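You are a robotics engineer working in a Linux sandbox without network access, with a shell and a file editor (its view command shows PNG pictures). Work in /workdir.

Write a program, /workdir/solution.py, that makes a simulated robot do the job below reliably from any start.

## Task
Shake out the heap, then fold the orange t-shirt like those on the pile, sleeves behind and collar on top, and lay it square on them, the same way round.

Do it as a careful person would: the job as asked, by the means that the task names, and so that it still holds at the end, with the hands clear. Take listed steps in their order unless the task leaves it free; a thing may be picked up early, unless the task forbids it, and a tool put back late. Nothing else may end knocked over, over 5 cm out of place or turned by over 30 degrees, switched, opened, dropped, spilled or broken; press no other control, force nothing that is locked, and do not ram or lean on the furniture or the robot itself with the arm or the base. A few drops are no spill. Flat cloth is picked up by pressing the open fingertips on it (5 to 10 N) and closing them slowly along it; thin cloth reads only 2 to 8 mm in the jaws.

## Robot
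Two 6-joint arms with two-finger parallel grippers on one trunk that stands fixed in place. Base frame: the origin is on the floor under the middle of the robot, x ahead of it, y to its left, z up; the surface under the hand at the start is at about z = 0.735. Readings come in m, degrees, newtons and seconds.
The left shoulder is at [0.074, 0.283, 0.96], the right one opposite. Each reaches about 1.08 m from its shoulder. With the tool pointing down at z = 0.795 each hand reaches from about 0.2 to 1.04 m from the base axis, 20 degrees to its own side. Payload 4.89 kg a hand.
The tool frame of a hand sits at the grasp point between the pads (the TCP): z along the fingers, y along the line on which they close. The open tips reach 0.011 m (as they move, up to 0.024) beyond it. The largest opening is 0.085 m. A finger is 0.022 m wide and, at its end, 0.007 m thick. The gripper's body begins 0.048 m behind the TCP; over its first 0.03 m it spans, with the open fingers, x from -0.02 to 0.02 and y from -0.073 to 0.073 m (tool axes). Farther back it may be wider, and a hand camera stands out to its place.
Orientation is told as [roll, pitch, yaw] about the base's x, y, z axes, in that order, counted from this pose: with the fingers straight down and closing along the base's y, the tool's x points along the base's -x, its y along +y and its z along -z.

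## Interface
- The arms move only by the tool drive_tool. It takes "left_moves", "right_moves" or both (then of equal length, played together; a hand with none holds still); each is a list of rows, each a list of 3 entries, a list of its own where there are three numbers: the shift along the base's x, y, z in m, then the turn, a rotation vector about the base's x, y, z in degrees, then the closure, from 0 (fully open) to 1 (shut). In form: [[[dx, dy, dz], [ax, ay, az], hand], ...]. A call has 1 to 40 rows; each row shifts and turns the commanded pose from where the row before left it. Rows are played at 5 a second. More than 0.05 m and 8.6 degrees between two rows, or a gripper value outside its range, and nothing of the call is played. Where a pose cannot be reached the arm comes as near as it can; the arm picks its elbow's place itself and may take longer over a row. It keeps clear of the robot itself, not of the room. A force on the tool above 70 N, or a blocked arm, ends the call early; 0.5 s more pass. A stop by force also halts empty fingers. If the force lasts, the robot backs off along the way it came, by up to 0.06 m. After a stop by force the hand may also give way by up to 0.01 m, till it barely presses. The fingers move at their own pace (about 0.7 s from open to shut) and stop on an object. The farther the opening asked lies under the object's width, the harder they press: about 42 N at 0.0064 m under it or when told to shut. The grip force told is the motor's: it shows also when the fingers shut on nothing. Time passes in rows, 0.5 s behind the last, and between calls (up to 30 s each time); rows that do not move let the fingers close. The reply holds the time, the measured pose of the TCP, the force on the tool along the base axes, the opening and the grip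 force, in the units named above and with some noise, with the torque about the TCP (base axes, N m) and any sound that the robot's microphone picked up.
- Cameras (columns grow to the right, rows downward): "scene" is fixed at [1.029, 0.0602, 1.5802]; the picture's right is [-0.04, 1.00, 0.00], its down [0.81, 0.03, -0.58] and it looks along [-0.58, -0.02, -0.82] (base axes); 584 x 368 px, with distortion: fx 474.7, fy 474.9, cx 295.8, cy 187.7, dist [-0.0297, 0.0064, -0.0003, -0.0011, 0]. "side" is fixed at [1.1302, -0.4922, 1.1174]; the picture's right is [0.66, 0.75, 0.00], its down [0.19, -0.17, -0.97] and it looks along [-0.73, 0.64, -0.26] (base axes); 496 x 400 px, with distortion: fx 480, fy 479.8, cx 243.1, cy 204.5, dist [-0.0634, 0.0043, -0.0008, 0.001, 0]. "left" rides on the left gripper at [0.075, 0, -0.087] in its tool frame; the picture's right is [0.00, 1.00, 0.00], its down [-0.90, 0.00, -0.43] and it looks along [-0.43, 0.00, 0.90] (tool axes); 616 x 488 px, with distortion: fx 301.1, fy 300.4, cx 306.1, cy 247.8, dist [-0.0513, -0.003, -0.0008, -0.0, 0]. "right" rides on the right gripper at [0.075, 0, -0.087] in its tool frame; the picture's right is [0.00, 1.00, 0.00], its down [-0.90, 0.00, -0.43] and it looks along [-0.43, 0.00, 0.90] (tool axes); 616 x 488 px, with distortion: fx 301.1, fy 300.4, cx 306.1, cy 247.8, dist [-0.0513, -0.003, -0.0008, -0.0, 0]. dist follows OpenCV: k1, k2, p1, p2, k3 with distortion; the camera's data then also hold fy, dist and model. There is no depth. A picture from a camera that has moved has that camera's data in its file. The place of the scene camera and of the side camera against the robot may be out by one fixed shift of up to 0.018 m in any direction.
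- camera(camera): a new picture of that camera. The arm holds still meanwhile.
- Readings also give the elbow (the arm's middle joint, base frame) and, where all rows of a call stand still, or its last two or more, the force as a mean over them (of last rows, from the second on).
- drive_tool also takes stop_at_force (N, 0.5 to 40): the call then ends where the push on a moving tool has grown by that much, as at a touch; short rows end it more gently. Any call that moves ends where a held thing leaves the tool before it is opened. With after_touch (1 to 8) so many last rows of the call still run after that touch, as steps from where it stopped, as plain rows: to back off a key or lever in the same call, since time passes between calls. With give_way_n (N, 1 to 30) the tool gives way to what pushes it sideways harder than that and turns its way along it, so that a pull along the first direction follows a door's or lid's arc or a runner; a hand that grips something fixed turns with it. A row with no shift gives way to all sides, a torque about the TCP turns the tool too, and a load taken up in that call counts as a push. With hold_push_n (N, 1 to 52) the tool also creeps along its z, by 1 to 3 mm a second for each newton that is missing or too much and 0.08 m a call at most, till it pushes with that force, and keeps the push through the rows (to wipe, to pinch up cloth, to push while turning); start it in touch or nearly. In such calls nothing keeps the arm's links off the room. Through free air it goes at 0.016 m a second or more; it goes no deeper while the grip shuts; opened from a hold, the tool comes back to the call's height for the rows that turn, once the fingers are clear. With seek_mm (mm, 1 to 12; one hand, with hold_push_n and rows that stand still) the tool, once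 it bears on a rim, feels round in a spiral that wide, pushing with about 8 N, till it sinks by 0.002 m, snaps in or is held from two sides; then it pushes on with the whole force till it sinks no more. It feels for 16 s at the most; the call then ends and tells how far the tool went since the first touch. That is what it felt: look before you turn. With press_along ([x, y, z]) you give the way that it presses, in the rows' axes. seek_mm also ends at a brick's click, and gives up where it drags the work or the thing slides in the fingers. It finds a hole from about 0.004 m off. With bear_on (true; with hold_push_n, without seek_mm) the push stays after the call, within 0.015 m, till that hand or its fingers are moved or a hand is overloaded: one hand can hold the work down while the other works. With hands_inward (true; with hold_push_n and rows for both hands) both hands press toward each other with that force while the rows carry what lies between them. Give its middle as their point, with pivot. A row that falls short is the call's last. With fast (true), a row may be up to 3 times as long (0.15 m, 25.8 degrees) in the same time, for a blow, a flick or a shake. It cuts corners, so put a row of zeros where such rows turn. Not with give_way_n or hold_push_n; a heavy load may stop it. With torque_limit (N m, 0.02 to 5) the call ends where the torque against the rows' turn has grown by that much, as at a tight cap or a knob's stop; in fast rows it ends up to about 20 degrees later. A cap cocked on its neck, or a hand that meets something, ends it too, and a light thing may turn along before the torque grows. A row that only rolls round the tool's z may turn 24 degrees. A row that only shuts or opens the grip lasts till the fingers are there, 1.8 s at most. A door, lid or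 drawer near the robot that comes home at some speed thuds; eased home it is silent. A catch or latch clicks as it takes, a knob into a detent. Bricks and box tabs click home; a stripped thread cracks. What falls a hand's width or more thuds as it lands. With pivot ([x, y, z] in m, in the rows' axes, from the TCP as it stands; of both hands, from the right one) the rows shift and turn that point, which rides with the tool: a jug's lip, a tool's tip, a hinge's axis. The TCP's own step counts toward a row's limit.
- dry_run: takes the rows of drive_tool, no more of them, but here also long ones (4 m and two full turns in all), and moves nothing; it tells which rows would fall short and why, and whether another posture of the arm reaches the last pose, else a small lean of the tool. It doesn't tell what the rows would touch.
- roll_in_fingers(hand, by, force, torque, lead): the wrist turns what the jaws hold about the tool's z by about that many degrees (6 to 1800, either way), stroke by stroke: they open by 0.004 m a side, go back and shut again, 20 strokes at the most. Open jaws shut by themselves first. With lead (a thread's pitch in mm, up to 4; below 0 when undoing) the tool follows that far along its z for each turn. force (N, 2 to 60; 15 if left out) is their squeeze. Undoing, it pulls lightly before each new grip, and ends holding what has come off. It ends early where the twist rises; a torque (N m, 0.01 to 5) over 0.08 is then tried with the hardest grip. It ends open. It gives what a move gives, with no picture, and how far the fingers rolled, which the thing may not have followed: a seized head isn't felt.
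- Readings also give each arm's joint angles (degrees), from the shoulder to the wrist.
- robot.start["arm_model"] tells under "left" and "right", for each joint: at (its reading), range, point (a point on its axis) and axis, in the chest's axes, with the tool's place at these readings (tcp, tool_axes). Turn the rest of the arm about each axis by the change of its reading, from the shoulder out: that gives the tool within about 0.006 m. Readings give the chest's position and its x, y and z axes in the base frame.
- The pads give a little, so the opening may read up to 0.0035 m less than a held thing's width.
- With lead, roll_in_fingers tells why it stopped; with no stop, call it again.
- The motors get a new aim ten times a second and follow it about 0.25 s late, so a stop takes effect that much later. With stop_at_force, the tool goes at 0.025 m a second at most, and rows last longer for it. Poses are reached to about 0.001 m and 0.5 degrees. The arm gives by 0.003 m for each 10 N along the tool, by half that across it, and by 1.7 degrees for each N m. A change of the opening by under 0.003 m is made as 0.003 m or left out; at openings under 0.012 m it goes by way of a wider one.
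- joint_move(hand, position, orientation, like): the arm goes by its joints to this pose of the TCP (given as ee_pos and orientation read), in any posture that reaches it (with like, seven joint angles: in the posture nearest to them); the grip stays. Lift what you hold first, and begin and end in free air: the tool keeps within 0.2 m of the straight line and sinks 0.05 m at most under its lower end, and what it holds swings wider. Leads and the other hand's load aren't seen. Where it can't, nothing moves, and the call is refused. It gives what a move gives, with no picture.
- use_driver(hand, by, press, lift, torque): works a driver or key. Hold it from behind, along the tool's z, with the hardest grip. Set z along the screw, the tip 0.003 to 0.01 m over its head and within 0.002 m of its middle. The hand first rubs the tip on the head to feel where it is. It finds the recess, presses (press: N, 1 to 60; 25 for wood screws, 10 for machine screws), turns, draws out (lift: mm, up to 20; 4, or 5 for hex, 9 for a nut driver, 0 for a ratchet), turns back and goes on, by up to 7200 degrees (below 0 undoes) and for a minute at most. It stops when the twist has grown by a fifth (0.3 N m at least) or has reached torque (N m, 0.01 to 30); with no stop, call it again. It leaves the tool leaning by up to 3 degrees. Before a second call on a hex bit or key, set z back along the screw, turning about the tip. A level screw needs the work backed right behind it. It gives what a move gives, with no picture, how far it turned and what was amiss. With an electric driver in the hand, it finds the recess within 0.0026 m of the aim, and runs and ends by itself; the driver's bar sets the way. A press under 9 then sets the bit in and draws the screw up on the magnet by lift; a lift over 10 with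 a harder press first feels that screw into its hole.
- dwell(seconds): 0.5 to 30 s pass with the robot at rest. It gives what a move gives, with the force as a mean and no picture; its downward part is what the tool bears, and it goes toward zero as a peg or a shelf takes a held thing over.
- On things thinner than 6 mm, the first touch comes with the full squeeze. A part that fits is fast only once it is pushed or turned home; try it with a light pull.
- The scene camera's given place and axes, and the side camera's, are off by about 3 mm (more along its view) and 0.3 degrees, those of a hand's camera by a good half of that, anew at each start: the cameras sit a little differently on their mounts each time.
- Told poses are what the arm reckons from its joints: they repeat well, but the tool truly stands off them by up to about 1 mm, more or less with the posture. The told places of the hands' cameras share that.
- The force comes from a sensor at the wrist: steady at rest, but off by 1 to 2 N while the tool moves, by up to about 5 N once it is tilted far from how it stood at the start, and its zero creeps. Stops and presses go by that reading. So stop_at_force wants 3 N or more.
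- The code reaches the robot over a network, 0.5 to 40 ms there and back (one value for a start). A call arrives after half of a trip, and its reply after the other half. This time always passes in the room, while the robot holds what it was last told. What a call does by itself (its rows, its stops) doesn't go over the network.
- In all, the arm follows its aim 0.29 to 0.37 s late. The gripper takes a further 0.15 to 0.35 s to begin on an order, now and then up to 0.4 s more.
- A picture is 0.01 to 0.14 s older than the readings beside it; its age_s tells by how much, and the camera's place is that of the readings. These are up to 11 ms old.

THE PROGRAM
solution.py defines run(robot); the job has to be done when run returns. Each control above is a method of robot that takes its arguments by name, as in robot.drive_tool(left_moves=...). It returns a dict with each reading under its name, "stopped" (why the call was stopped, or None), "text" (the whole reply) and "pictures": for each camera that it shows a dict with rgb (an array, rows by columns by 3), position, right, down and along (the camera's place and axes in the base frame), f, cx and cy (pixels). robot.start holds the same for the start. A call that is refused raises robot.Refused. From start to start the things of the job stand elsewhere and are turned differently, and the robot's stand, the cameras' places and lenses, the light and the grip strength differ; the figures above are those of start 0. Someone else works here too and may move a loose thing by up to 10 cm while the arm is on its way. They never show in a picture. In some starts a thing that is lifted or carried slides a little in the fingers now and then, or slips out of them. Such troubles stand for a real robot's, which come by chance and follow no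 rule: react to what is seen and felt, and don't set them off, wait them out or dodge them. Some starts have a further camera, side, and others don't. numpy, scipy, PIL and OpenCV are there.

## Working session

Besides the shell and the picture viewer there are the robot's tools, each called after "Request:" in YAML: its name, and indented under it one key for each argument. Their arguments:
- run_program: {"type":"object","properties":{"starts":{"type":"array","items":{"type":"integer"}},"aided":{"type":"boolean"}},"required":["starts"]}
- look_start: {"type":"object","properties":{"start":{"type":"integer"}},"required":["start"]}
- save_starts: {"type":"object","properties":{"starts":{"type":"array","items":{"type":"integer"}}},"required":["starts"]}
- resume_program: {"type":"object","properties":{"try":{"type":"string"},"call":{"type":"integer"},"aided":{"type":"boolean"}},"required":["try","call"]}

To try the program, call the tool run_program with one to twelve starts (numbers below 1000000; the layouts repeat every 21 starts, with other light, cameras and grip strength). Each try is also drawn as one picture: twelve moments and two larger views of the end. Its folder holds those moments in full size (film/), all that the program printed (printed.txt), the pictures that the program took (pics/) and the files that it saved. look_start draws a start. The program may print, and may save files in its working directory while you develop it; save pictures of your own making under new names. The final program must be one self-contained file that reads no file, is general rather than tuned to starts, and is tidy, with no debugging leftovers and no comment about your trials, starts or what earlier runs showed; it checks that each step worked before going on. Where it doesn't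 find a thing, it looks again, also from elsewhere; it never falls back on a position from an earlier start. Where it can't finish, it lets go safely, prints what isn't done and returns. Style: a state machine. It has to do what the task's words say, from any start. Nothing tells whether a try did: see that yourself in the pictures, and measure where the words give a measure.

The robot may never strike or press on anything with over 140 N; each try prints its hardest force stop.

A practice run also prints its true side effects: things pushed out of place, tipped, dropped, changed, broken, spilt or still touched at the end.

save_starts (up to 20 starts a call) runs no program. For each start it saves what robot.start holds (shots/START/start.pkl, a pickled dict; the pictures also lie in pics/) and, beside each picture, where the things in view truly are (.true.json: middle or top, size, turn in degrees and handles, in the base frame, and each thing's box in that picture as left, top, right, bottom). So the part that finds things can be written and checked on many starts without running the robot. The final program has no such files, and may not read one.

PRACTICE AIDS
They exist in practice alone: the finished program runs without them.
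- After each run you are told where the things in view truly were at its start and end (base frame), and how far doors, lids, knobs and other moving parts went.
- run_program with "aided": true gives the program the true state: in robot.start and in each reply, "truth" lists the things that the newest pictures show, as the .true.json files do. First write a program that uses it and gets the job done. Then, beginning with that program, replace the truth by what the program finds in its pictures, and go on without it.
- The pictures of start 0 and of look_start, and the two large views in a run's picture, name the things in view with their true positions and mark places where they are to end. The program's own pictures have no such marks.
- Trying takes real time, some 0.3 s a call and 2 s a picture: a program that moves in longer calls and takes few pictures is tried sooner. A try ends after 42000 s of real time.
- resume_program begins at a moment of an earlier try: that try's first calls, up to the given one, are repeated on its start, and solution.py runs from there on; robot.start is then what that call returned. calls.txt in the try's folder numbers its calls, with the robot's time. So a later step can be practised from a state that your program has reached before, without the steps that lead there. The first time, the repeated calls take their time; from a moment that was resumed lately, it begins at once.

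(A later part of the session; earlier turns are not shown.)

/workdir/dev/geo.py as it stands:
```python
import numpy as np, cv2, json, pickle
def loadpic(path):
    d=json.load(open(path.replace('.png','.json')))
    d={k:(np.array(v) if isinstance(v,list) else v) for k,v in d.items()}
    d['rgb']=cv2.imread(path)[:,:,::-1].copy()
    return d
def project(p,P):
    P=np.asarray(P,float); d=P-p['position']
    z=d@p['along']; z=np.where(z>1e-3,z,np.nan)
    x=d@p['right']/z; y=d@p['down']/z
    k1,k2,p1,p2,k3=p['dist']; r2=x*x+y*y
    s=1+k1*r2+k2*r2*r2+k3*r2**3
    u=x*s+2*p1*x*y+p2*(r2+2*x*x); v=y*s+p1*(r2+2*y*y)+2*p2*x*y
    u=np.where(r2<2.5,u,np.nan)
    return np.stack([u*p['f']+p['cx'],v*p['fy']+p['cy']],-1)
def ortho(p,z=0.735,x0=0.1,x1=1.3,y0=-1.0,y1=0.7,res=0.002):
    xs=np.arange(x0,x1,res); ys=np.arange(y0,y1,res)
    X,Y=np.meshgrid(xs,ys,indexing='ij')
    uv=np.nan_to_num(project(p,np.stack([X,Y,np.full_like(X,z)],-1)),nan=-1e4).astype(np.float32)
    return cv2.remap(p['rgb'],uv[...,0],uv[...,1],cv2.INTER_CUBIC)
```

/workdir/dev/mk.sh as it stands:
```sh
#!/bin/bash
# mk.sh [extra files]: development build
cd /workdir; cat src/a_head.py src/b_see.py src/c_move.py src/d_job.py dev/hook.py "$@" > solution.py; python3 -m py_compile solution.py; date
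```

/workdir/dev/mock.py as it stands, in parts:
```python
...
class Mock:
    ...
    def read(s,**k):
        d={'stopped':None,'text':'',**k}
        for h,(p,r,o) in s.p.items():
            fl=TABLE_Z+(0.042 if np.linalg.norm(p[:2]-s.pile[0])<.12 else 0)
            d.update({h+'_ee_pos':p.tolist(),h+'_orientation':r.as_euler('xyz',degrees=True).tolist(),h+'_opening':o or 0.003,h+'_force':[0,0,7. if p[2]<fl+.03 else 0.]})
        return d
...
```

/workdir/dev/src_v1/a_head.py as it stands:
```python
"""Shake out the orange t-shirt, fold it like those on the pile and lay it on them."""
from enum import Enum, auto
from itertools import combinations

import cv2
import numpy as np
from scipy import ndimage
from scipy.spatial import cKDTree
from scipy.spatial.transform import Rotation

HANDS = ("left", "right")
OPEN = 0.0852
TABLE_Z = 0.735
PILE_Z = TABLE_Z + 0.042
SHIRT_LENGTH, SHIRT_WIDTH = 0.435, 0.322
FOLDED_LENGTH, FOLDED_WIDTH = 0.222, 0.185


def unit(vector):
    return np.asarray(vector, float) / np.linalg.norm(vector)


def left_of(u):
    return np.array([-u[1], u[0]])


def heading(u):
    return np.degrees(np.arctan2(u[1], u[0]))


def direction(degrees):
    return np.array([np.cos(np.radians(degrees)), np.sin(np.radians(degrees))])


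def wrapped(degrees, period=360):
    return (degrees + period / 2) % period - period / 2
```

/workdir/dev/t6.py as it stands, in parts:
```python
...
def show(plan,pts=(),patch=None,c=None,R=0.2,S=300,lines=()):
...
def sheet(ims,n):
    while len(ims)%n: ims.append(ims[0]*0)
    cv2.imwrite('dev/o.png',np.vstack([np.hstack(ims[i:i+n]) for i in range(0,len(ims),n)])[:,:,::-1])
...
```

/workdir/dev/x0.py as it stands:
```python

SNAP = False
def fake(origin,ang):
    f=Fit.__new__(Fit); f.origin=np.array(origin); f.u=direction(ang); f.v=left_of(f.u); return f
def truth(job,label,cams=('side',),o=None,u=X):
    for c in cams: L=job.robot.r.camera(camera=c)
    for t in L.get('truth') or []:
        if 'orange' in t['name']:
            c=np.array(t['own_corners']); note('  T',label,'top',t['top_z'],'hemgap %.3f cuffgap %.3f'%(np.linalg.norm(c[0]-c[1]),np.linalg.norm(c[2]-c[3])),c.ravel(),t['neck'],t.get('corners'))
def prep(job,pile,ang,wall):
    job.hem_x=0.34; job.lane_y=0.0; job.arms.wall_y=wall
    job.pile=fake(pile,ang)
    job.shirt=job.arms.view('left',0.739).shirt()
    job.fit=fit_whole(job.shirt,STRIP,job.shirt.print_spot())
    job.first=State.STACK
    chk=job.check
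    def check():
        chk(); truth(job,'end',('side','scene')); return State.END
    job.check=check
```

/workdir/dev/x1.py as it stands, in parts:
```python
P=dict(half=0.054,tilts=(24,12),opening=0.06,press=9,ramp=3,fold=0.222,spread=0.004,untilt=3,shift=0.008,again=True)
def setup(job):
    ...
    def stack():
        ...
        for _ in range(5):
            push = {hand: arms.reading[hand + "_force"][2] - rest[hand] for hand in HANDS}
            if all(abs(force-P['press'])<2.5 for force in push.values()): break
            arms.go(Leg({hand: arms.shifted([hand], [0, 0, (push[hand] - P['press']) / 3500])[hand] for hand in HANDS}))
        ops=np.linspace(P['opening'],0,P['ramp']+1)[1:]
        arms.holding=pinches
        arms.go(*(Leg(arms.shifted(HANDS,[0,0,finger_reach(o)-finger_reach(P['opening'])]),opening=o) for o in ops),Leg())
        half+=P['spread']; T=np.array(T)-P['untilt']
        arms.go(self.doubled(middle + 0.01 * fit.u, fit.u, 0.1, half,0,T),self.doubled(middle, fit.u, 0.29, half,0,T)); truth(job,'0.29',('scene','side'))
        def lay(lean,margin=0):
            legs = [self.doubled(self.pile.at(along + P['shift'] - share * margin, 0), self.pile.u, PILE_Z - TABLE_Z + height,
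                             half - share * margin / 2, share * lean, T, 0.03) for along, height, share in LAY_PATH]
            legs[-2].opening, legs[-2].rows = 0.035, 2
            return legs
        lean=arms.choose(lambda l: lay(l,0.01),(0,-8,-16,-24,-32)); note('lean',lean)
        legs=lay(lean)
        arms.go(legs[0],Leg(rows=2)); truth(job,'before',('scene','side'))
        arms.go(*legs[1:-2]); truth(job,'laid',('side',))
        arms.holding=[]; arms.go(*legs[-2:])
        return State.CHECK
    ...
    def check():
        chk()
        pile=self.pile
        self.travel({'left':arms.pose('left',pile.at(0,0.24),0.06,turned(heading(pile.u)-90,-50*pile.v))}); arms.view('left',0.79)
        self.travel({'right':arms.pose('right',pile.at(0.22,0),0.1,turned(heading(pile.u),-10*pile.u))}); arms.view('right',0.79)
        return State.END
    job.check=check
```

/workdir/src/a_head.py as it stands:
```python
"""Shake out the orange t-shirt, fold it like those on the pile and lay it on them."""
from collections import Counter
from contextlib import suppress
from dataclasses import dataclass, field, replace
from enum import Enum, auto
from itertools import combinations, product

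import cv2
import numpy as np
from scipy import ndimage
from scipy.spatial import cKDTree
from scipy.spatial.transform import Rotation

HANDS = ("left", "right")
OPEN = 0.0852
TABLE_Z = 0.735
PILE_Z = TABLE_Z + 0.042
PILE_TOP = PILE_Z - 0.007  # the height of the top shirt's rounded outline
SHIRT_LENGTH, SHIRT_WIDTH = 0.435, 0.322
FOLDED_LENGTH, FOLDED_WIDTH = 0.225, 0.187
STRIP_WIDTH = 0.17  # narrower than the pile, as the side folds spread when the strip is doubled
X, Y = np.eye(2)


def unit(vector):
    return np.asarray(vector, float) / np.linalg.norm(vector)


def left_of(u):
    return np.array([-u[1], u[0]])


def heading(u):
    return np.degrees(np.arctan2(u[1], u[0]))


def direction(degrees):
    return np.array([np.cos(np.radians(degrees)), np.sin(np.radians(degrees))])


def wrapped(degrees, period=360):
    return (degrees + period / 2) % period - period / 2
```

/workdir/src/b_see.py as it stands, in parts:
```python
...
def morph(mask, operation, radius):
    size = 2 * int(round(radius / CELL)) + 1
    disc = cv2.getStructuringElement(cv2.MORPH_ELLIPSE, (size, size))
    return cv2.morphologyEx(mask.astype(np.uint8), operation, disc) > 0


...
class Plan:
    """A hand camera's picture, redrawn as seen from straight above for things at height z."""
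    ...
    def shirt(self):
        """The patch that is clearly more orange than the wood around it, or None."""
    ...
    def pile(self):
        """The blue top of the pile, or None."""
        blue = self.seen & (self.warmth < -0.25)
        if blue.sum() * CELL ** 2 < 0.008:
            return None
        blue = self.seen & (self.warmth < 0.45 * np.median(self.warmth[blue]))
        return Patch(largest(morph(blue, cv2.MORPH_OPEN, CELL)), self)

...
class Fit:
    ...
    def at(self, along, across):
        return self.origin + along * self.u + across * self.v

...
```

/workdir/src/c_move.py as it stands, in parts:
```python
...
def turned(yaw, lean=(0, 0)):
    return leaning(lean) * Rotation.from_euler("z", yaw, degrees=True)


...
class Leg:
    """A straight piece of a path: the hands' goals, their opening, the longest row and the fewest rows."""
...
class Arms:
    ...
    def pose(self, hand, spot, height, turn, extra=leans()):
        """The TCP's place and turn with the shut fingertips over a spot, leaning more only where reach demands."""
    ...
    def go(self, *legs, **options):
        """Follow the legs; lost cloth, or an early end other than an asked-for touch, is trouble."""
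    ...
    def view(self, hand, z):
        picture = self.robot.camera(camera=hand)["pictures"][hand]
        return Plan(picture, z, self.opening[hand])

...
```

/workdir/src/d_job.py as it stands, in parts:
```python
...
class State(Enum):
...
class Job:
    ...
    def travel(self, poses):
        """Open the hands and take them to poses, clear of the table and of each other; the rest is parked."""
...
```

View /workdir/dev/o.png

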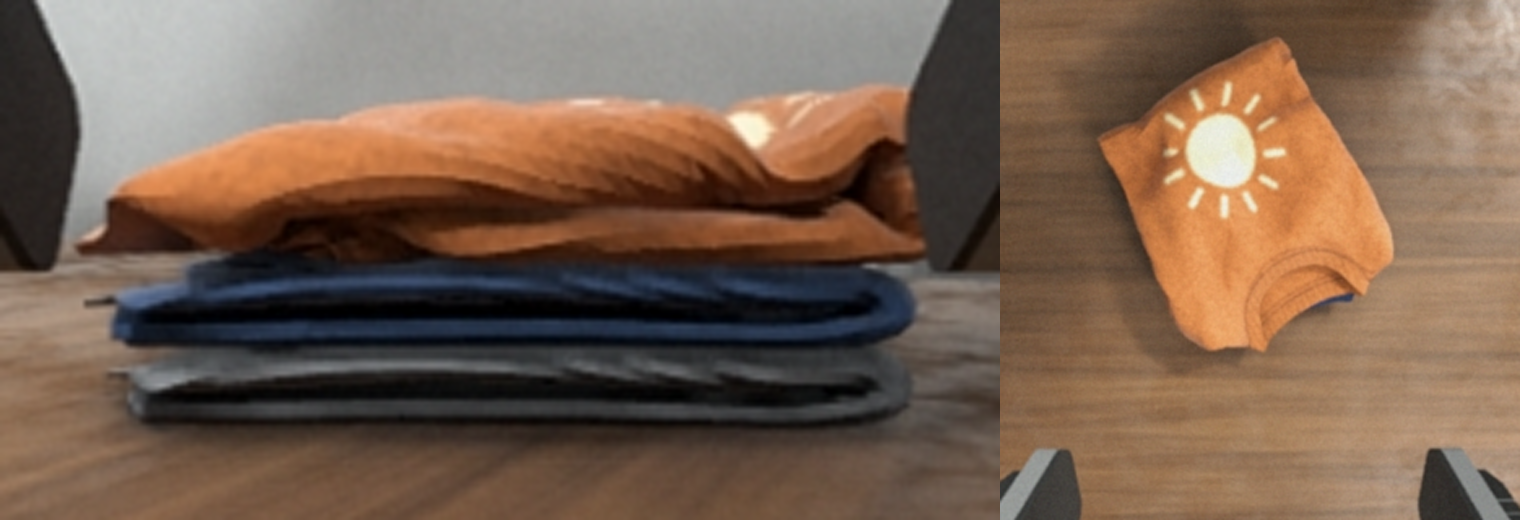

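```bash
cd /workdir; python3 - <<'EOF'
s=open('dev/x1.py').read()
s=s.replace("P=dict(half=0.054,tilts=(24,12),opening=0.06,press=9,ramp=3,fold=0.222,spread=0.004,untilt=3,shift=0.008,again=True)","P=dict(half=0.05,tilts=(24,18),opening=0.06,press=9,ramp=3,fold=0.222,spread=0.004,untilt=1,shift=0.008)")
s=s.replace("truth(job,'0.29',('scene','side'))","truth(job,'0.29',('side',))").replace("truth(job,'before',('scene','side'))","truth(job,'before',('side',))").replace("truth(job,'laid',('side',))","pass")
s=s[:s.index("        pile=self.pile\n")]+"""        pile=self.pile
        def side():
            self.travel({'left':arms.pose('left',pile.at(0,0.27),0.06,turned(heading(pile.u)-90,-50*pile.v))}); arms.view('left',0.79)
        side(); self.travel({})
        for along,across,yaw in ((-0.1,0.0,0),(-0.105,0.045,0),(-0.02,0.075,90),(-0.02,-0.075,90)):
            turn=turned(heading(pile.u)+yaw)
            up=Leg({'right':arms.pose('right',pile.at(along,across),0.11,turn)},opening=OPEN)
            arms.go(up,Leg({'right':arms.pose('right',pile.at(along,across),0.042+0.003-0.016,turn)},step=0.02),Leg(rows=3)); arms.go(up)
            truth(job,'pat',('side',) if across<0 else ('right',))
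        side()
        chk()
        return State.END
    job.check=check
"""
open('dev/x1.py','w').write(s)
EOF
dev/mk.sh dev/x0.py dev/x1.py
```

```text
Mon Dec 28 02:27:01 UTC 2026
```

Request:
resume_program:
  try: "017_start12"
  call: 73
  aided: true

```text
start 12: the program ran to its end; ended at 149 s after 36 calls; force stops 0; side effects: none; picture: runs/021_start12/film.png
truly, at the start (base frame, m): orange t-shirt middle [0.611, -0.178, 0.767], its own corners (two of the hem, then the upper outer ends) [[0.595, -0.1, 0.736], [0.613, -0.171, 0.736], [0.52, -0.24, 0.736], [0.679, -0.113, 0.736]], the middle of its top edge [0.6, -0.264, 0.74], 21% lying open; folded blue t-shirt middle [0.439, -0.522, 0.766], turned -65.0 degrees; folded grey t-shirt middle [0.443, -0.529, 0.745], turned -66.0 degrees
truly, at the end (base frame, m): orange t-shirt middle [0.422, -0.532, 0.789], its own corners (two of the hem, then the upper outer ends) [[0.474, -0.476, 0.786], [0.499, -0.549, 0.78], [0.478, -0.511, 0.781], [0.492, -0.516, 0.784]], the middle of its top edge [0.534, -0.478, 0.778], 30% lying open; folded blue t-shirt middle [0.439, -0.522, 0.766], turned -65.0 degrees; folded grey t-shirt middle [0.443, -0.529, 0.745], turned -66.0 degrees
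CHECK: a move ended early (stopped in row 2 (right hand): the held thing left the tool; the commanded pose is now the measured one)
The shirt lies folded on the pile.
```

```bash
cd /workdir; R=$(ls runs | tail -1); grep -v "truth" runs/$R/log.txt | cut -c1-150; python3 dev/xs.py $R 0.44 -0.523 26.08
```

```text
== STACK
edges [array([0.556, 0.051]), array([ 0.557, -0.117])]
 #2 t=95.8 r4 l[0.557 0.05  0.82 ][  0 -24 -90] Fz-0.5 o60.0 g0 r[ 0.557 -0.107  0.824][  0 -18  90] Fz0.8 o60.4 g0 
 #3 t=97.3 r9 l[0.558 0.022 0.759][  0 -24 -90] Fz7.2 o60.8 g2 r[ 0.557 -0.086  0.758][  0 -18  90] Fz4.6 o60.4 g0 
 #4 t=98.2 r10 l[0.558 0.022 0.759][  0 -24 -90] Fz7.4 o60.8 g2 r[ 0.557 -0.086  0.758][  0 -18  90] Fz8.2 o60.8 g1 
 #5 t=104.5 r100 l[0.557 0.021 0.764][  0 -24 -90] Fz7.2 o7.2 g10 r[ 0.557 -0.085  0.763][  0 -18  90] Fz7.3 o4.0 g29 
 #6 t=106.6 r30 l[0.556 0.029 1.046][  0 -23 -90] Fz-1.3 o6.5 g8 r[ 0.556 -0.093  1.048][  0 -17  90] Fz0.0 o3.6 g30 
  T 0.29 top 1.049 hemgap 0.067 cuffgap 0.023 [ 0.541 -0.014  0.837  0.534 -0.08   0.842  0.56  -0.039  0.867  0.571 -0.054  0.881] [0.574, -0.035, 0.
   dry left hand would fall short: row 4, 5 (row 4: the arm would meet the other arm; short by 0.024 m and 0.0 degrees; another posture of the arm rea
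   dry left hand would fall short: row 5, 6 (row 5: the arm would meet the other arm; short by 0.043 m and 1.0 degrees; another posture of the arm rea
lean -16
 #10 t=110.9 r46 l[ 0.515 -0.418  1.033][  0 -23 -64] Fz-0.6 o6.5 g8 r[ 0.569 -0.527  1.035][  0 -17 116] Fz-0.1 o3.6 g30 
  T before top 1.036 hemgap 0.071 cuffgap 0.023 [ 0.518 -0.461  0.822  0.547 -0.526  0.827  0.549 -0.479  0.853  0.566 -0.487  0.867] [0.559, -0.468, 
 #11 t=114.1 r43 l[ 0.343 -0.501  0.827][-17 -22 -57] Fz-0.6 o6.5 g8 r[ 0.397 -0.61   0.829][ 16 -16 112] Fz0.7 o3.6 g30 
 #12 t=116.4 r23 l[ 0.338 -0.503  0.887][-17 -22 -57] Fz-1.4 o35.2 g0 r[ 0.393 -0.612  0.888][ 16 -16 112] Fz0.2 o34.8 g0 
== CHECK
 #14 t=121.4 r5 l[0.521 0.378 1.077][-1  0  0] Fz0.9 o85.1 g0 r[ 0.526 -0.52   1.135][ 0 12  0] Fz-0.1 o85.1 g0 
packet [-0.109  0.115 -0.106  0.097] [0.225 0.204] 0.8588 [ 0.394 -0.545] None
  T end top 0.829 hemgap 0.078 cuffgap 0.016 [ 0.476 -0.476  0.786  0.502 -0.549  0.781  0.48  -0.509  0.781  0.494 -0.516  0.785] [0.534, -0.478, 0.7
 #17 t=125.8 r4 l[ 0.314 -0.265  0.808][  0 -50 -64] Fz-1.0 o85.1 g0 r[ 0.52  -0.378  1.079][0 0 0] Fz0.1 o85.1 g0 
 #20 t=130.3 r5 l[0.521 0.379 1.078][0 0 0] Fz1.1 o85.1 g0 r[ 0.52  -0.378  1.079][0 0 0] Fz0.3 o85.1 g0 
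 #21 t=134.0 r27 r[ 0.349 -0.564  0.793][ 1  0 26] Fz18.5 o86.4 g2 
 #22 t=135.1 r13 r[ 0.35  -0.565  0.868][ 0  0 26] Fz0.0 o85.1 g0 
  T pat top 0.815 hemgap 0.078 cuffgap 0.016 [ 0.475 -0.476  0.786  0.501 -0.549  0.781  0.479 -0.51   0.781  0.493 -0.517  0.785] [0.534, -0.479, 0.7
 #23 t=137.7 r17 r[ 0.327 -0.529  0.792][-1  0 26] Fz11.3 o86.1 g2 
 #24 t=138.8 r11 r[ 0.325 -0.526  0.869][ 0  0 26] Fz-0.3 o85.1 g0 
  T pat top 0.815 hemgap 0.078 cuffgap 0.016 [ 0.474 -0.476  0.786  0.5   -0.549  0.781  0.478 -0.51   0.781  0.492 -0.517  0.785] [0.533, -0.479, 0.7
 #25 t=143.4 r23 r[ 0.39  -0.462  0.794][ -1   0 116] Fz20.1 o86.4 g2 
 #26 t=144.5 r13 r[ 0.388 -0.463  0.869][  0   0 116] Fz-0.5 o85.1 g0 
  T pat top 0.814 hemgap 0.078 cuffgap 0.015 [ 0.474 -0.476  0.786  0.5   -0.549  0.781  0.478 -0.51   0.781  0.492 -0.515  0.784] [0.533, -0.477, 0.7
 #27 t=147.7 r24 r[ 0.456 -0.598  0.793][ -1   0 116] Fz13.8 o86.8 g2 
 #28 t=148.7 r12 r[ 0.455 -0.598  0.869][  0   0 116] Fz-0.3 o85.1 g0 stopped in row 2 (right hand): the held thing left the tool; the commanded pose 
!! a move ended early (stopped in row 2 (right hand): the held thing left the tool; the commanded pose is now the measured one)
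== RECOVER
```

View /workdir/dev/o.png

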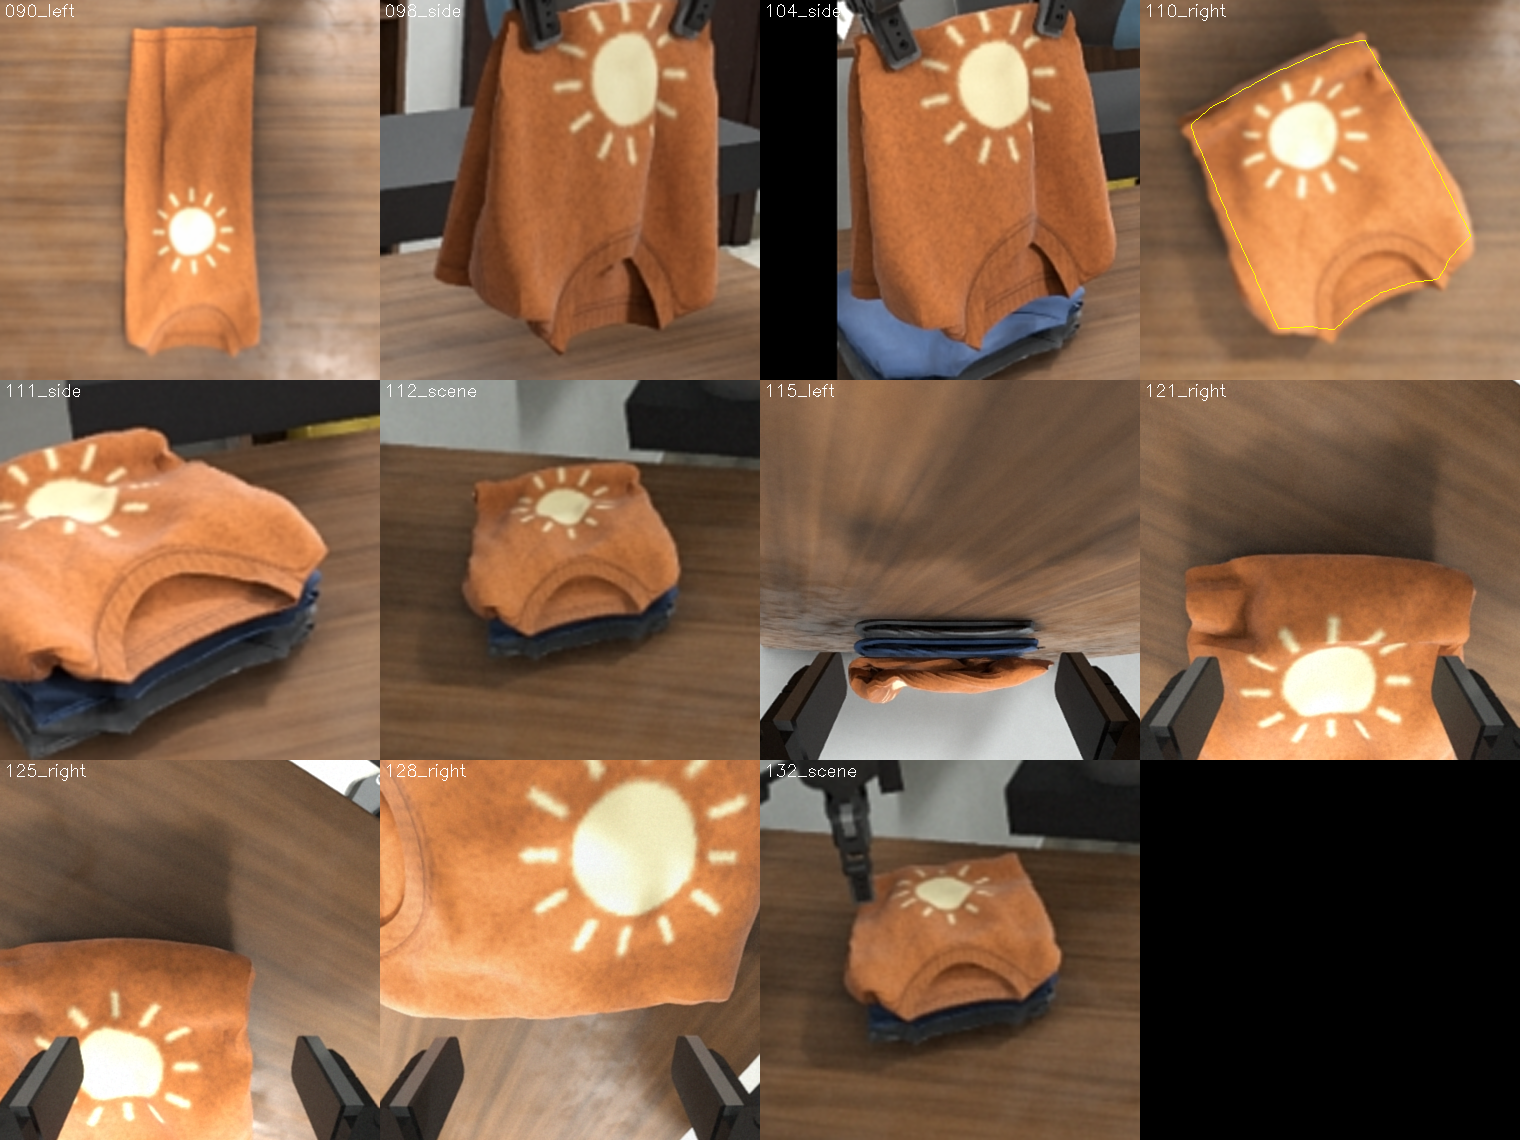

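```bash
cd /workdir; sed -n 1,26p runs/017_start2/log.txt | cut -c1-230; echo; for s in 10 8; do echo "--- $s"; grep -n "edges" runs/017_start$s/log.txt; n=$(grep -n "dry" runs/017_start$s/log.txt | head -1 | cut -d: -f1); sed -n "$((n-4)),$((n+7))p" runs/017_start$s/log.txt | grep -v truth | cut -c1-250; done
```

```text
== SURVEY
 #2 t=1.9 r2 l[0.622 0.15  1.234][ 0 12  0] Fz0.0 o85.2 g0 r[ 0.532 -0.35   1.234][ 0 12  0] Fz-0.5 o85.2 g0 
   truth {'top_z': 0.846, 'own_corners': [[0.588, 0.044, 0.736], [0.575, -0.028, 0.736], [0.461, -0.053, 0.736], [0.66, -0.003, 0.736]], 'lies_open': 0.21, 'neck': [0.524, -0.107, 0.74]}
   truth {'top_z': 0.846, 'own_corners': [[0.588, 0.044, 0.736], [0.575, -0.028, 0.736], [0.461, -0.053, 0.736], [0.66, -0.003, 0.736]], 'lies_open': 0.21, 'neck': [0.524, -0.107, 0.74]}
   truth {'top_z': 0.846, 'own_corners': [[0.588, 0.044, 0.736], [0.575, -0.028, 0.736], [0.461, -0.053, 0.736], [0.66, -0.003, 0.736]], 'lies_open': 0.21, 'neck': [0.524, -0.107, 0.74]}
edges 0.19 0.48 -0.71 lane 0.34 0.0 pile [ 0.359 -0.414] 8.8808
== INSPECT
 #7 t=5.3 r3 l[ 0.647 -0.039  1.054][ 0 12  0] Fz0.3 o85.2 g0 r[ 0.52  -0.381  1.079][0 0 0] Fz0.3 o85.2 g0 
   truth {'top_z': 0.846, 'own_corners': [[0.588, 0.044, 0.736], [0.575, -0.028, 0.736], [0.461, -0.053, 0.736], [0.66, -0.003, 0.736]], 'lies_open': 0.21, 'neck': [0.524, -0.107, 0.74]}
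LOCATE_PILE area 0.0237 error 0.0128 [ 0.242 -0.109] -166.2325 print None [-0.455 -0.251 -0.085  0.084]
FOLD_LEFT area 0.0237 error 0.0137 [ 0.636 -0.001] 17.86 print None [-0.155  0.046 -0.09   0.076]
FOLD_RIGHT area 0.0237 error 0.015 [0.232 0.082] 150.4918 print None [-0.44  -0.252 -0.176  0.032]
== SHAKE_OUT
option (0, 0) 0
 #10 t=8.9 r9 l[0.643 0.039 0.827][  0   0 -26] Fz-0.2 o42.0 g0 r[ 0.529 -0.11   0.828][  0   0 -46] Fz0.4 o42.4 g0 
   truth {'top_z': 0.846, 'own_corners': [[0.588, 0.044, 0.736], [0.575, -0.028, 0.736], [0.461, -0.053, 0.736], [0.66, -0.003, 0.736]], 'lies_open': 0.21, 'neck': [0.524, -0.107, 0.74]}
   truth {'top_z': 0.846, 'own_corners': [[0.588, 0.044, 0.736], [0.575, -0.028, 0.736], [0.461, -0.053, 0.736], [0.66, -0.003, 0.736]], 'lies_open': 0.21, 'neck': [0.524, -0.107, 0.74]}
!! the shirt has been moved
== RECOVER
== INSPECT
 #14 t=11.9 r9 l[ 0.577 -0.024  1.244][0 3 0] Fz-0.4 o85.2 g0 r[ 0.519 -0.38   1.079][0 0 0] Fz0.1 o85.2 g0 
   truth {'top_z': 0.846, 'own_corners': [[0.588, 0.044, 0.736], [0.575, -0.028, 0.736], [0.461, -0.053, 0.736], [0.66, -0.003, 0.736]], 'lies_open': 0.21, 'neck': [0.524, -0.107, 0.74]}
LOCATE_PILE area 0.0286 error 0.0173 [ 0.272 -0.171] -155.8088 print None [-0.448 -0.204 -0.085  0.079]
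FOLD_LEFT area 0.0286 error 0.017 [ 0.666 -0.049] -7.3471 print None [-0.221  0.01  -0.088  0.1  ]
FOLD_RIGHT area 0.0286 error 0.0191 [ 0.661 -0.075] -15.5181 print None [-0.217  0.    -0.083  0.114]
== SHAKE_OUT

--- 10
16:edges 0.388 0.426 -0.49 lane 0.423 0.0 pile [ 0.613 -0.438] 7.1414
 #7 t=4.1 r2 l[0.626 0.15  1.281][0 6 0] Fz-0.3 o85.0 g0 r[ 0.52  -0.37   1.077][-26   0   0] Fz-1.0 o85.0 g0 
   dry right hand would fall short: row 2 (row 2: the arm can't take that pose from this posture; short by 0.355 m and 22.0 degrees; another posture of the arm reaches the last pose)
   dry right hand would fall short: row 3 (row 3: the arm can't take that pose from this posture; short by 0.355 m and 22.0 degrees; another posture of the arm reaches the last pose)
   dry right hand would fall short: row 3 (row 3: the arm can't take that pose from this posture; short by 0.355 m and 22.0 degrees; another posture of the arm reaches the last pose)
   dry right hand would fall short: row 4 (row 4: the arm can't take that pose from this posture; short by 0.355 m and 22.0 degrees; another posture of the arm reaches the last pose)
   dry right hand would fall short: row 4 (row 4: the arm can't take that pose from this posture; short by 0.355 m and 22.0 degrees; another posture of the arm reaches the last pose)
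 #15 t=6.7 r3 l[0.52  0.381 1.079][0 0 0] Fz-0.1 o85.0 g0 r[ 0.666 -0.099  1.292][ 0 -3  0] Fz0.1 o85.0 g0 
pile [ 0.613 -0.438] 7.1414 0.0016
--- 8
6:edges 0.284 0.574 -0.61 lane 0.34 0.161 pile [ 0.531 -0.225] 13.2258
 #66 t=89.0 r105 l[0.748 0.204 0.761][0 0 1] Fz4.9 o3.7 g13 r[0.356 0.205 0.761][0 0 1] Fz8.1 o3.7 g39 
 #67 t=92.5 r63 l[0.746 0.226 0.772][-35   0   1] Fz1.7 o3.7 g11 r[0.355 0.226 0.769][-35   0   1] Fz0.1 o3.7 g39 
 #70 t=94.7 r25 l[0.747 0.247 0.82 ][-35   0   1] Fz1.4 o23.7 g0 r[0.355 0.247 0.817][-35   0   1] Fz-0.4 o23.7 g0 
== INSPECT
   dry right hand would fall short: row 1 (row 1: the arm would meet the other arm; short by 0.07 m and 0.0 degrees; another posture of the arm reaches the last pose)
   dry right hand would fall short: row 1 (row 1: the arm would meet the other arm; short by 0.07 m and 0.0 degrees; another posture of the arm reaches the last pose)
   dry right hand would fall short: row 1 (row 1: the arm would meet the other arm; short by 0.07 m and 0.0 degrees; another posture of the arm reaches the last pose)
   dry right hand would fall short: row 1 (row 1: the arm would meet the other arm; short by 0.07 m and 0.0 degrees; another posture of the arm reaches the last pose)
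   dry right hand would fall short: row 1 (row 1: the arm would meet the other arm; short by 0.07 m and 0.0 degrees; another posture of the arm reaches the last pose)
   dry right hand would fall short: row 1 (row 1: the arm would meet the other arm; short by 0.07 m and 0.0 degrees; another posture of the arm reaches the last pose)
   dry right hand would fall short: row 1 (row 1: the arm would meet the other arm; short by 0.07 m and 0.0 degrees; another posture of the arm reaches the last pose)
   dry right hand would fall short: row 1 (row 1: the arm would meet the other arm; short by 0.07 m and 0.0 degrees; another posture of the arm reaches the last pose)
```

```bash
cd /workdir; grep -v "truth" runs/017_start10/log.txt | sed -n 1,30p | cut -c1-200; cat > dev/t20.py <<'EOF'
exec(open('dev/t6.py').read().split("if __name__")[0])
ims=[]
fs=sorted(glob.glob('runs/017_start2/pics/*.png')); print([f[-13:] for f in fs[:8]])
for f in fs[3:7]:
    pl=Plan(loadpic(f),TABLE_Z+0.004, OPEN if loadpic(f)['position'][2]>1.0 else 0.042); s=pl.shirt(); ims.append(show(pl,patch=s,c=np.array([0.57,-0.03]),R=0.16,S=380))
fs=sorted(glob.glob('runs/017_start10/pics/*.png')); print([f[-13:] for f in fs[:8]])
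for f in fs[:2]:
    pl=Plan(loadpic(f),TABLE_Z); ims.append(show(pl,c=np.array([0.6,-0.3 if 'right' in f else 0.1]),R=0.6,S=380)); ims.append(cv2.resize(loadpic(f)['rgb'],(380,380)))
sheet(ims,4)
EOF
python3 dev/t20.py
```

```text
== SURVEY
 #2 t=1.9 r2 l[0.622 0.15  1.234][ 0 12  0] Fz0.0 o85.0 g0 r[ 0.532 -0.35   1.234][ 0 12  0] Fz0.7 o85.0 g0 
 #7 t=4.1 r2 l[0.626 0.15  1.281][0 6 0] Fz-0.3 o85.0 g0 r[ 0.52  -0.37   1.077][-26   0   0] Fz-1.0 o85.0 g0 
   dry right hand would fall short: row 2 (row 2: the arm can't take that pose from this posture; short by 0.355 m and 22.0 degrees; another posture of the arm reaches the last pose)
   dry right hand would fall short: row 3 (row 3: the arm can't take that pose from this posture; short by 0.355 m and 22.0 degrees; another posture of the arm reaches the last pose)
   dry right hand would fall short: row 3 (row 3: the arm can't take that pose from this posture; short by 0.355 m and 22.0 degrees; another posture of the arm reaches the last pose)
   dry right hand would fall short: row 4 (row 4: the arm can't take that pose from this posture; short by 0.355 m and 22.0 degrees; another posture of the arm reaches the last pose)
   dry right hand would fall short: row 4 (row 4: the arm can't take that pose from this posture; short by 0.355 m and 22.0 degrees; another posture of the arm reaches the last pose)
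 #15 t=6.7 r3 l[0.52  0.381 1.079][0 0 0] Fz-0.1 o85.0 g0 r[ 0.666 -0.099  1.292][ 0 -3  0] Fz0.1 o85.0 g0 
pile [ 0.613 -0.438] 7.1414 0.0016
edges 0.388 0.426 -0.49 lane 0.423 0.0 pile [ 0.613 -0.438] 7.1414
== INSPECT
 #18 t=9.5 r4 l[0.626 0.149 1.28 ][0 6 0] Fz0.0 o85.0 g0 r[ 0.519 -0.369  1.077][-26   0   0] Fz-0.9 o85.0 g0 
LOCATE_PILE area 0.0321 error 0.0089 [ 1.08  -0.254] -27.7471 print None [-0.438 -0.245 -0.138  0.11 ]
FOLD_LEFT area 0.0321 error 0.0114 [ 0.687 -0.042] 158.5975 print None [-0.196 -0.002 -0.095  0.151]
FOLD_RIGHT area 0.0321 error 0.0145 [0.766 0.027] 122.3946 print None [-0.214 -0.003 -0.034  0.197]
== SHAKE_OUT
option (0, 0) 0
 #21 t=12.9 r6 l[ 0.812 -0.002  0.827][  0   0 -35] Fz0.1 o41.7 g0 r[ 0.684 -0.19   0.828][  0   0 -59] Fz0.5 o42.1 g0 
 #24 t=14.5 r17 l[ 0.812 -0.002  0.762][  0   0 -35] Fz7.9 o42.1 g1 r[ 0.685 -0.19   0.76 ][  0   0 -58] Fz6.0 o42.1 g0 
 #25 t=16.2 r37 l[ 0.812 -0.002  0.764][  0   0 -35] Fz7.7 o2.0 g31 r[ 0.686 -0.19   0.762][  0   0 -58] Fz5.0 o2.0 g31 
 #28 t=19.8 r61 l[0.553 0.135 1.279][ 0  0 -1] Fz-0.2 o2.0 g31 r[ 0.552 -0.135  1.28 ][  0   0 -25] Fz-0.1 o2.0 g31 
 #31 t=25.6 r83 l[0.553 0.255 1.28 ][ 0  0 -1] Fz-0.5 o2.0 g31 r[ 0.552 -0.252  1.28 ][ -6  -3 -24] Fz-0.5 o2.0 g31 stopped in row 7 (left hand): the force on the tool changed by as much as was asked;
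span 0.4951
 #34 t=27.6 r29 l[0.553 0.248 1.279][ 0  0 -1] Fz-0.7 o2.0 g31 r[ 0.553 -0.248  1.278][  0   0 -25] Fz0.2 o2.0 g30 
 #37 t=31.9 r60 l[0.753 0.243 0.799][ 0  0 -1] Fz-0.4 o2.0 g31 r[ 0.752 -0.243  0.799][  0   0 -25] Fz0.5 o2.0 g31 
 #40 t=33.9 r21 l[0.754 0.243 0.849][ 0  0 -1] Fz-0.4 o24.2 g0 r[ 0.753 -0.243  0.848][  0   0 -25] Fz0.1 o24.2 g0 
== INSPECT
 #42 t=37.0 r4 l[0.606 0.    1.248][0 0 0] Fz-0.4 o85.0 g0 r[ 0.52  -0.37   1.076][-26   0   0] Fz-0.9 o85.0 g0 
LOCATE_PILE area 0.0992 error 0.0188 [ 0.811 -0.205] -44.2115 print None [-0.456 -0.003 -0.185  0.282]
['/000_left.png', '000_right.png', '000_scene.png', '/000_side.png', '/003_left.png', '004_right.png', '005_right.png', '/009_left.png']
['/000_left.png', '000_right.png', '000_scene.png', '/000_side.png', '/003_left.png', '004_right.png', '005_right.png', '/008_left.png']
```

View /workdir/dev/o.png

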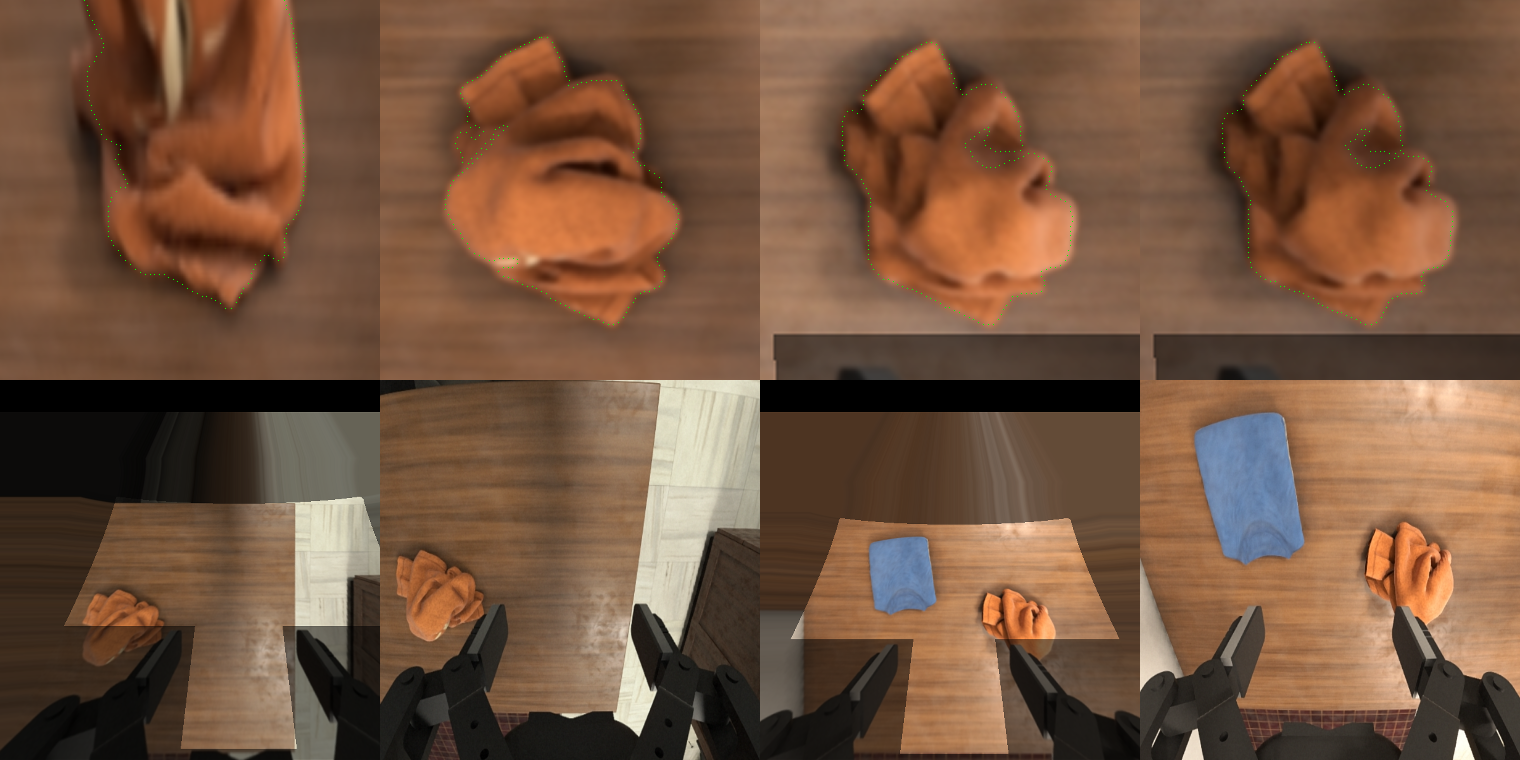

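```bash
cd /workdir; cat > dev/t20.py <<'EOF'
exec(open('dev/t6.py').read().split("if __name__")[0])
import json
ims=[]
for s in (2,5,12,7,8,10):
  fs=sorted(glob.glob(f'runs/017_start{s}/pics/*.png'))
  fs=[f for f in fs[4:] if ('left' in f or 'right' in f) and json.load(open(f[:-3]+'json'))['position'][2]>1.1]
  f=fs[3] if s not in (10,) else fs[5]
  pl=Plan(loadpic(f),TABLE_Z+0.004); sh=pl.shirt(); ims.append(show(pl,patch=sh,R=0.16,S=260))
  if s==2: keep=pl,sh
pl,sh=keep
log=np.log(pl.rgb+4)
for v in (pl.warmth,pl.orange,log[...,0]-log[...,1],log[...,1]-log[...,2],log[...,0]):
    lo,hi=np.percentile(v[morph(sh.mask,cv2.MORPH_DILATE,0.06)],[1,99]); print(lo,hi)
    pl.rgb=np.dstack([np.clip((v-lo)/(hi-lo)*255,0,255)]*3); ims.append(show(pl,c=sh.centre,R=0.16,S=260))
pl=Plan(loadpic('runs/017_start10/pics/004_right.png'),TABLE_Z); ims.append(show(pl,c=np.array([0.6,-0.5]),R=0.4,S=260))
sheet(ims,6)
EOF
python3 dev/t20.py
```

```text
Traceback (most recent call last):
  File "/workdir/dev/t20.py", line 8, in <module>
    pl=Plan(loadpic(f),TABLE_Z+0.004); sh=pl.shirt(); ims.append(show(pl,patch=sh,R=0.16,S=260))
                                                                 ~~~~^^^^^^^^^^^^^^^^^^^^^^^^^^
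  File "<string>", line 6, in show
AttributeError: 'NoneType' object has no attribute 'centre'
```

View /workdir/dev/o.png

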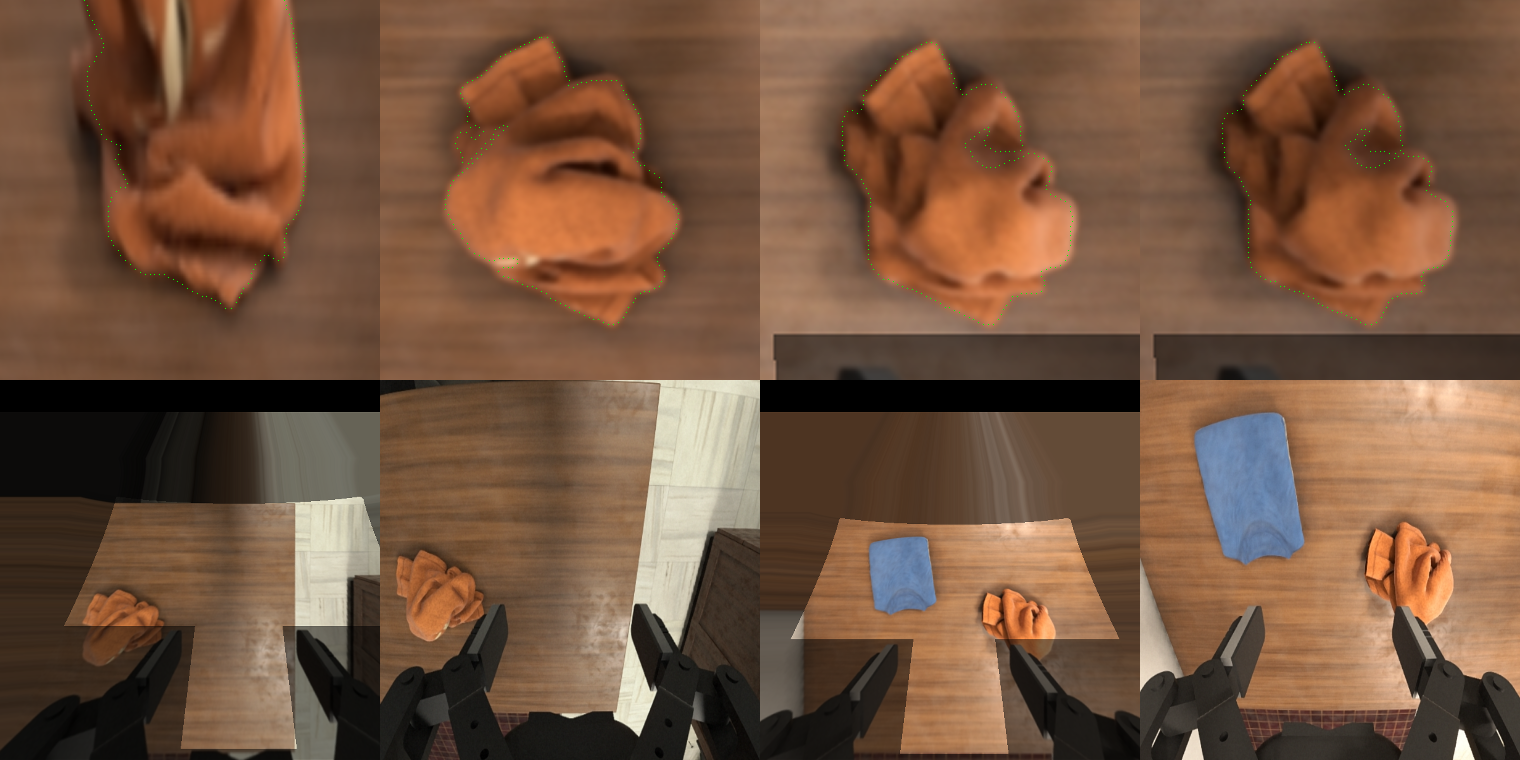

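```bash
cd /workdir; cat > dev/t20.py <<'EOF'
exec(open('dev/t6.py').read().split("if __name__")[0])
import json
ims=[]
for s in (2,5,12,7,8,10):
  fs=sorted(glob.glob(f'runs/017_start{s}/pics/*.png'))
  fs=[f for f in fs[4:] if ('left' in f or 'right' in f) and 1.1<json.load(open(f[:-3]+'json'))['position'][2]<1.2]
  for f in fs:
    pl=Plan(loadpic(f),TABLE_Z+0.004); sh=pl.shirt()
    if sh and sh.whole: break
  else: continue
  print(f); ims.append(show(pl,patch=sh,R=0.16,S=260))
  if s==2: keep=pl,sh
while len(ims)<6: ims.append(ims[0]*0)
pl,sh=keep
log=np.log(pl.rgb+4)
for v in (pl.warmth,pl.orange,log[...,0]-log[...,1],log[...,1]-log[...,2],log[...,0]):
    lo,hi=np.percentile(v[morph(sh.mask,cv2.MORPH_DILATE,0.06)],[1,99]); print(lo,hi)
    pl.rgb=np.dstack([np.clip((v-lo)/(hi-lo)*255,0,255)]*3); ims.append(show(pl,c=sh.centre,R=0.16,S=260))
pl=Plan(loadpic('runs/017_start10/pics/004_right.png'),TABLE_Z); ims.append(show(pl,c=np.array([0.6,-0.5]),R=0.4,S=260))
sheet(ims,6)
EOF
rm dev/o.png; python3 dev/t20.py
```

```text
runs/017_start2/pics/009_left.png
runs/017_start5/pics/009_left.png
runs/017_start12/pics/009_right.png
runs/017_start7/pics/012_right.png
runs/017_start8/pics/008_left.png
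0.35878724098205567 1.310956749916077
2.3228754663467406 3.264206261634827
0.20474665641784667 0.6688526916503911
0.15144749641418456 0.6588437414169311
4.196592969894409 5.403973970413208
```

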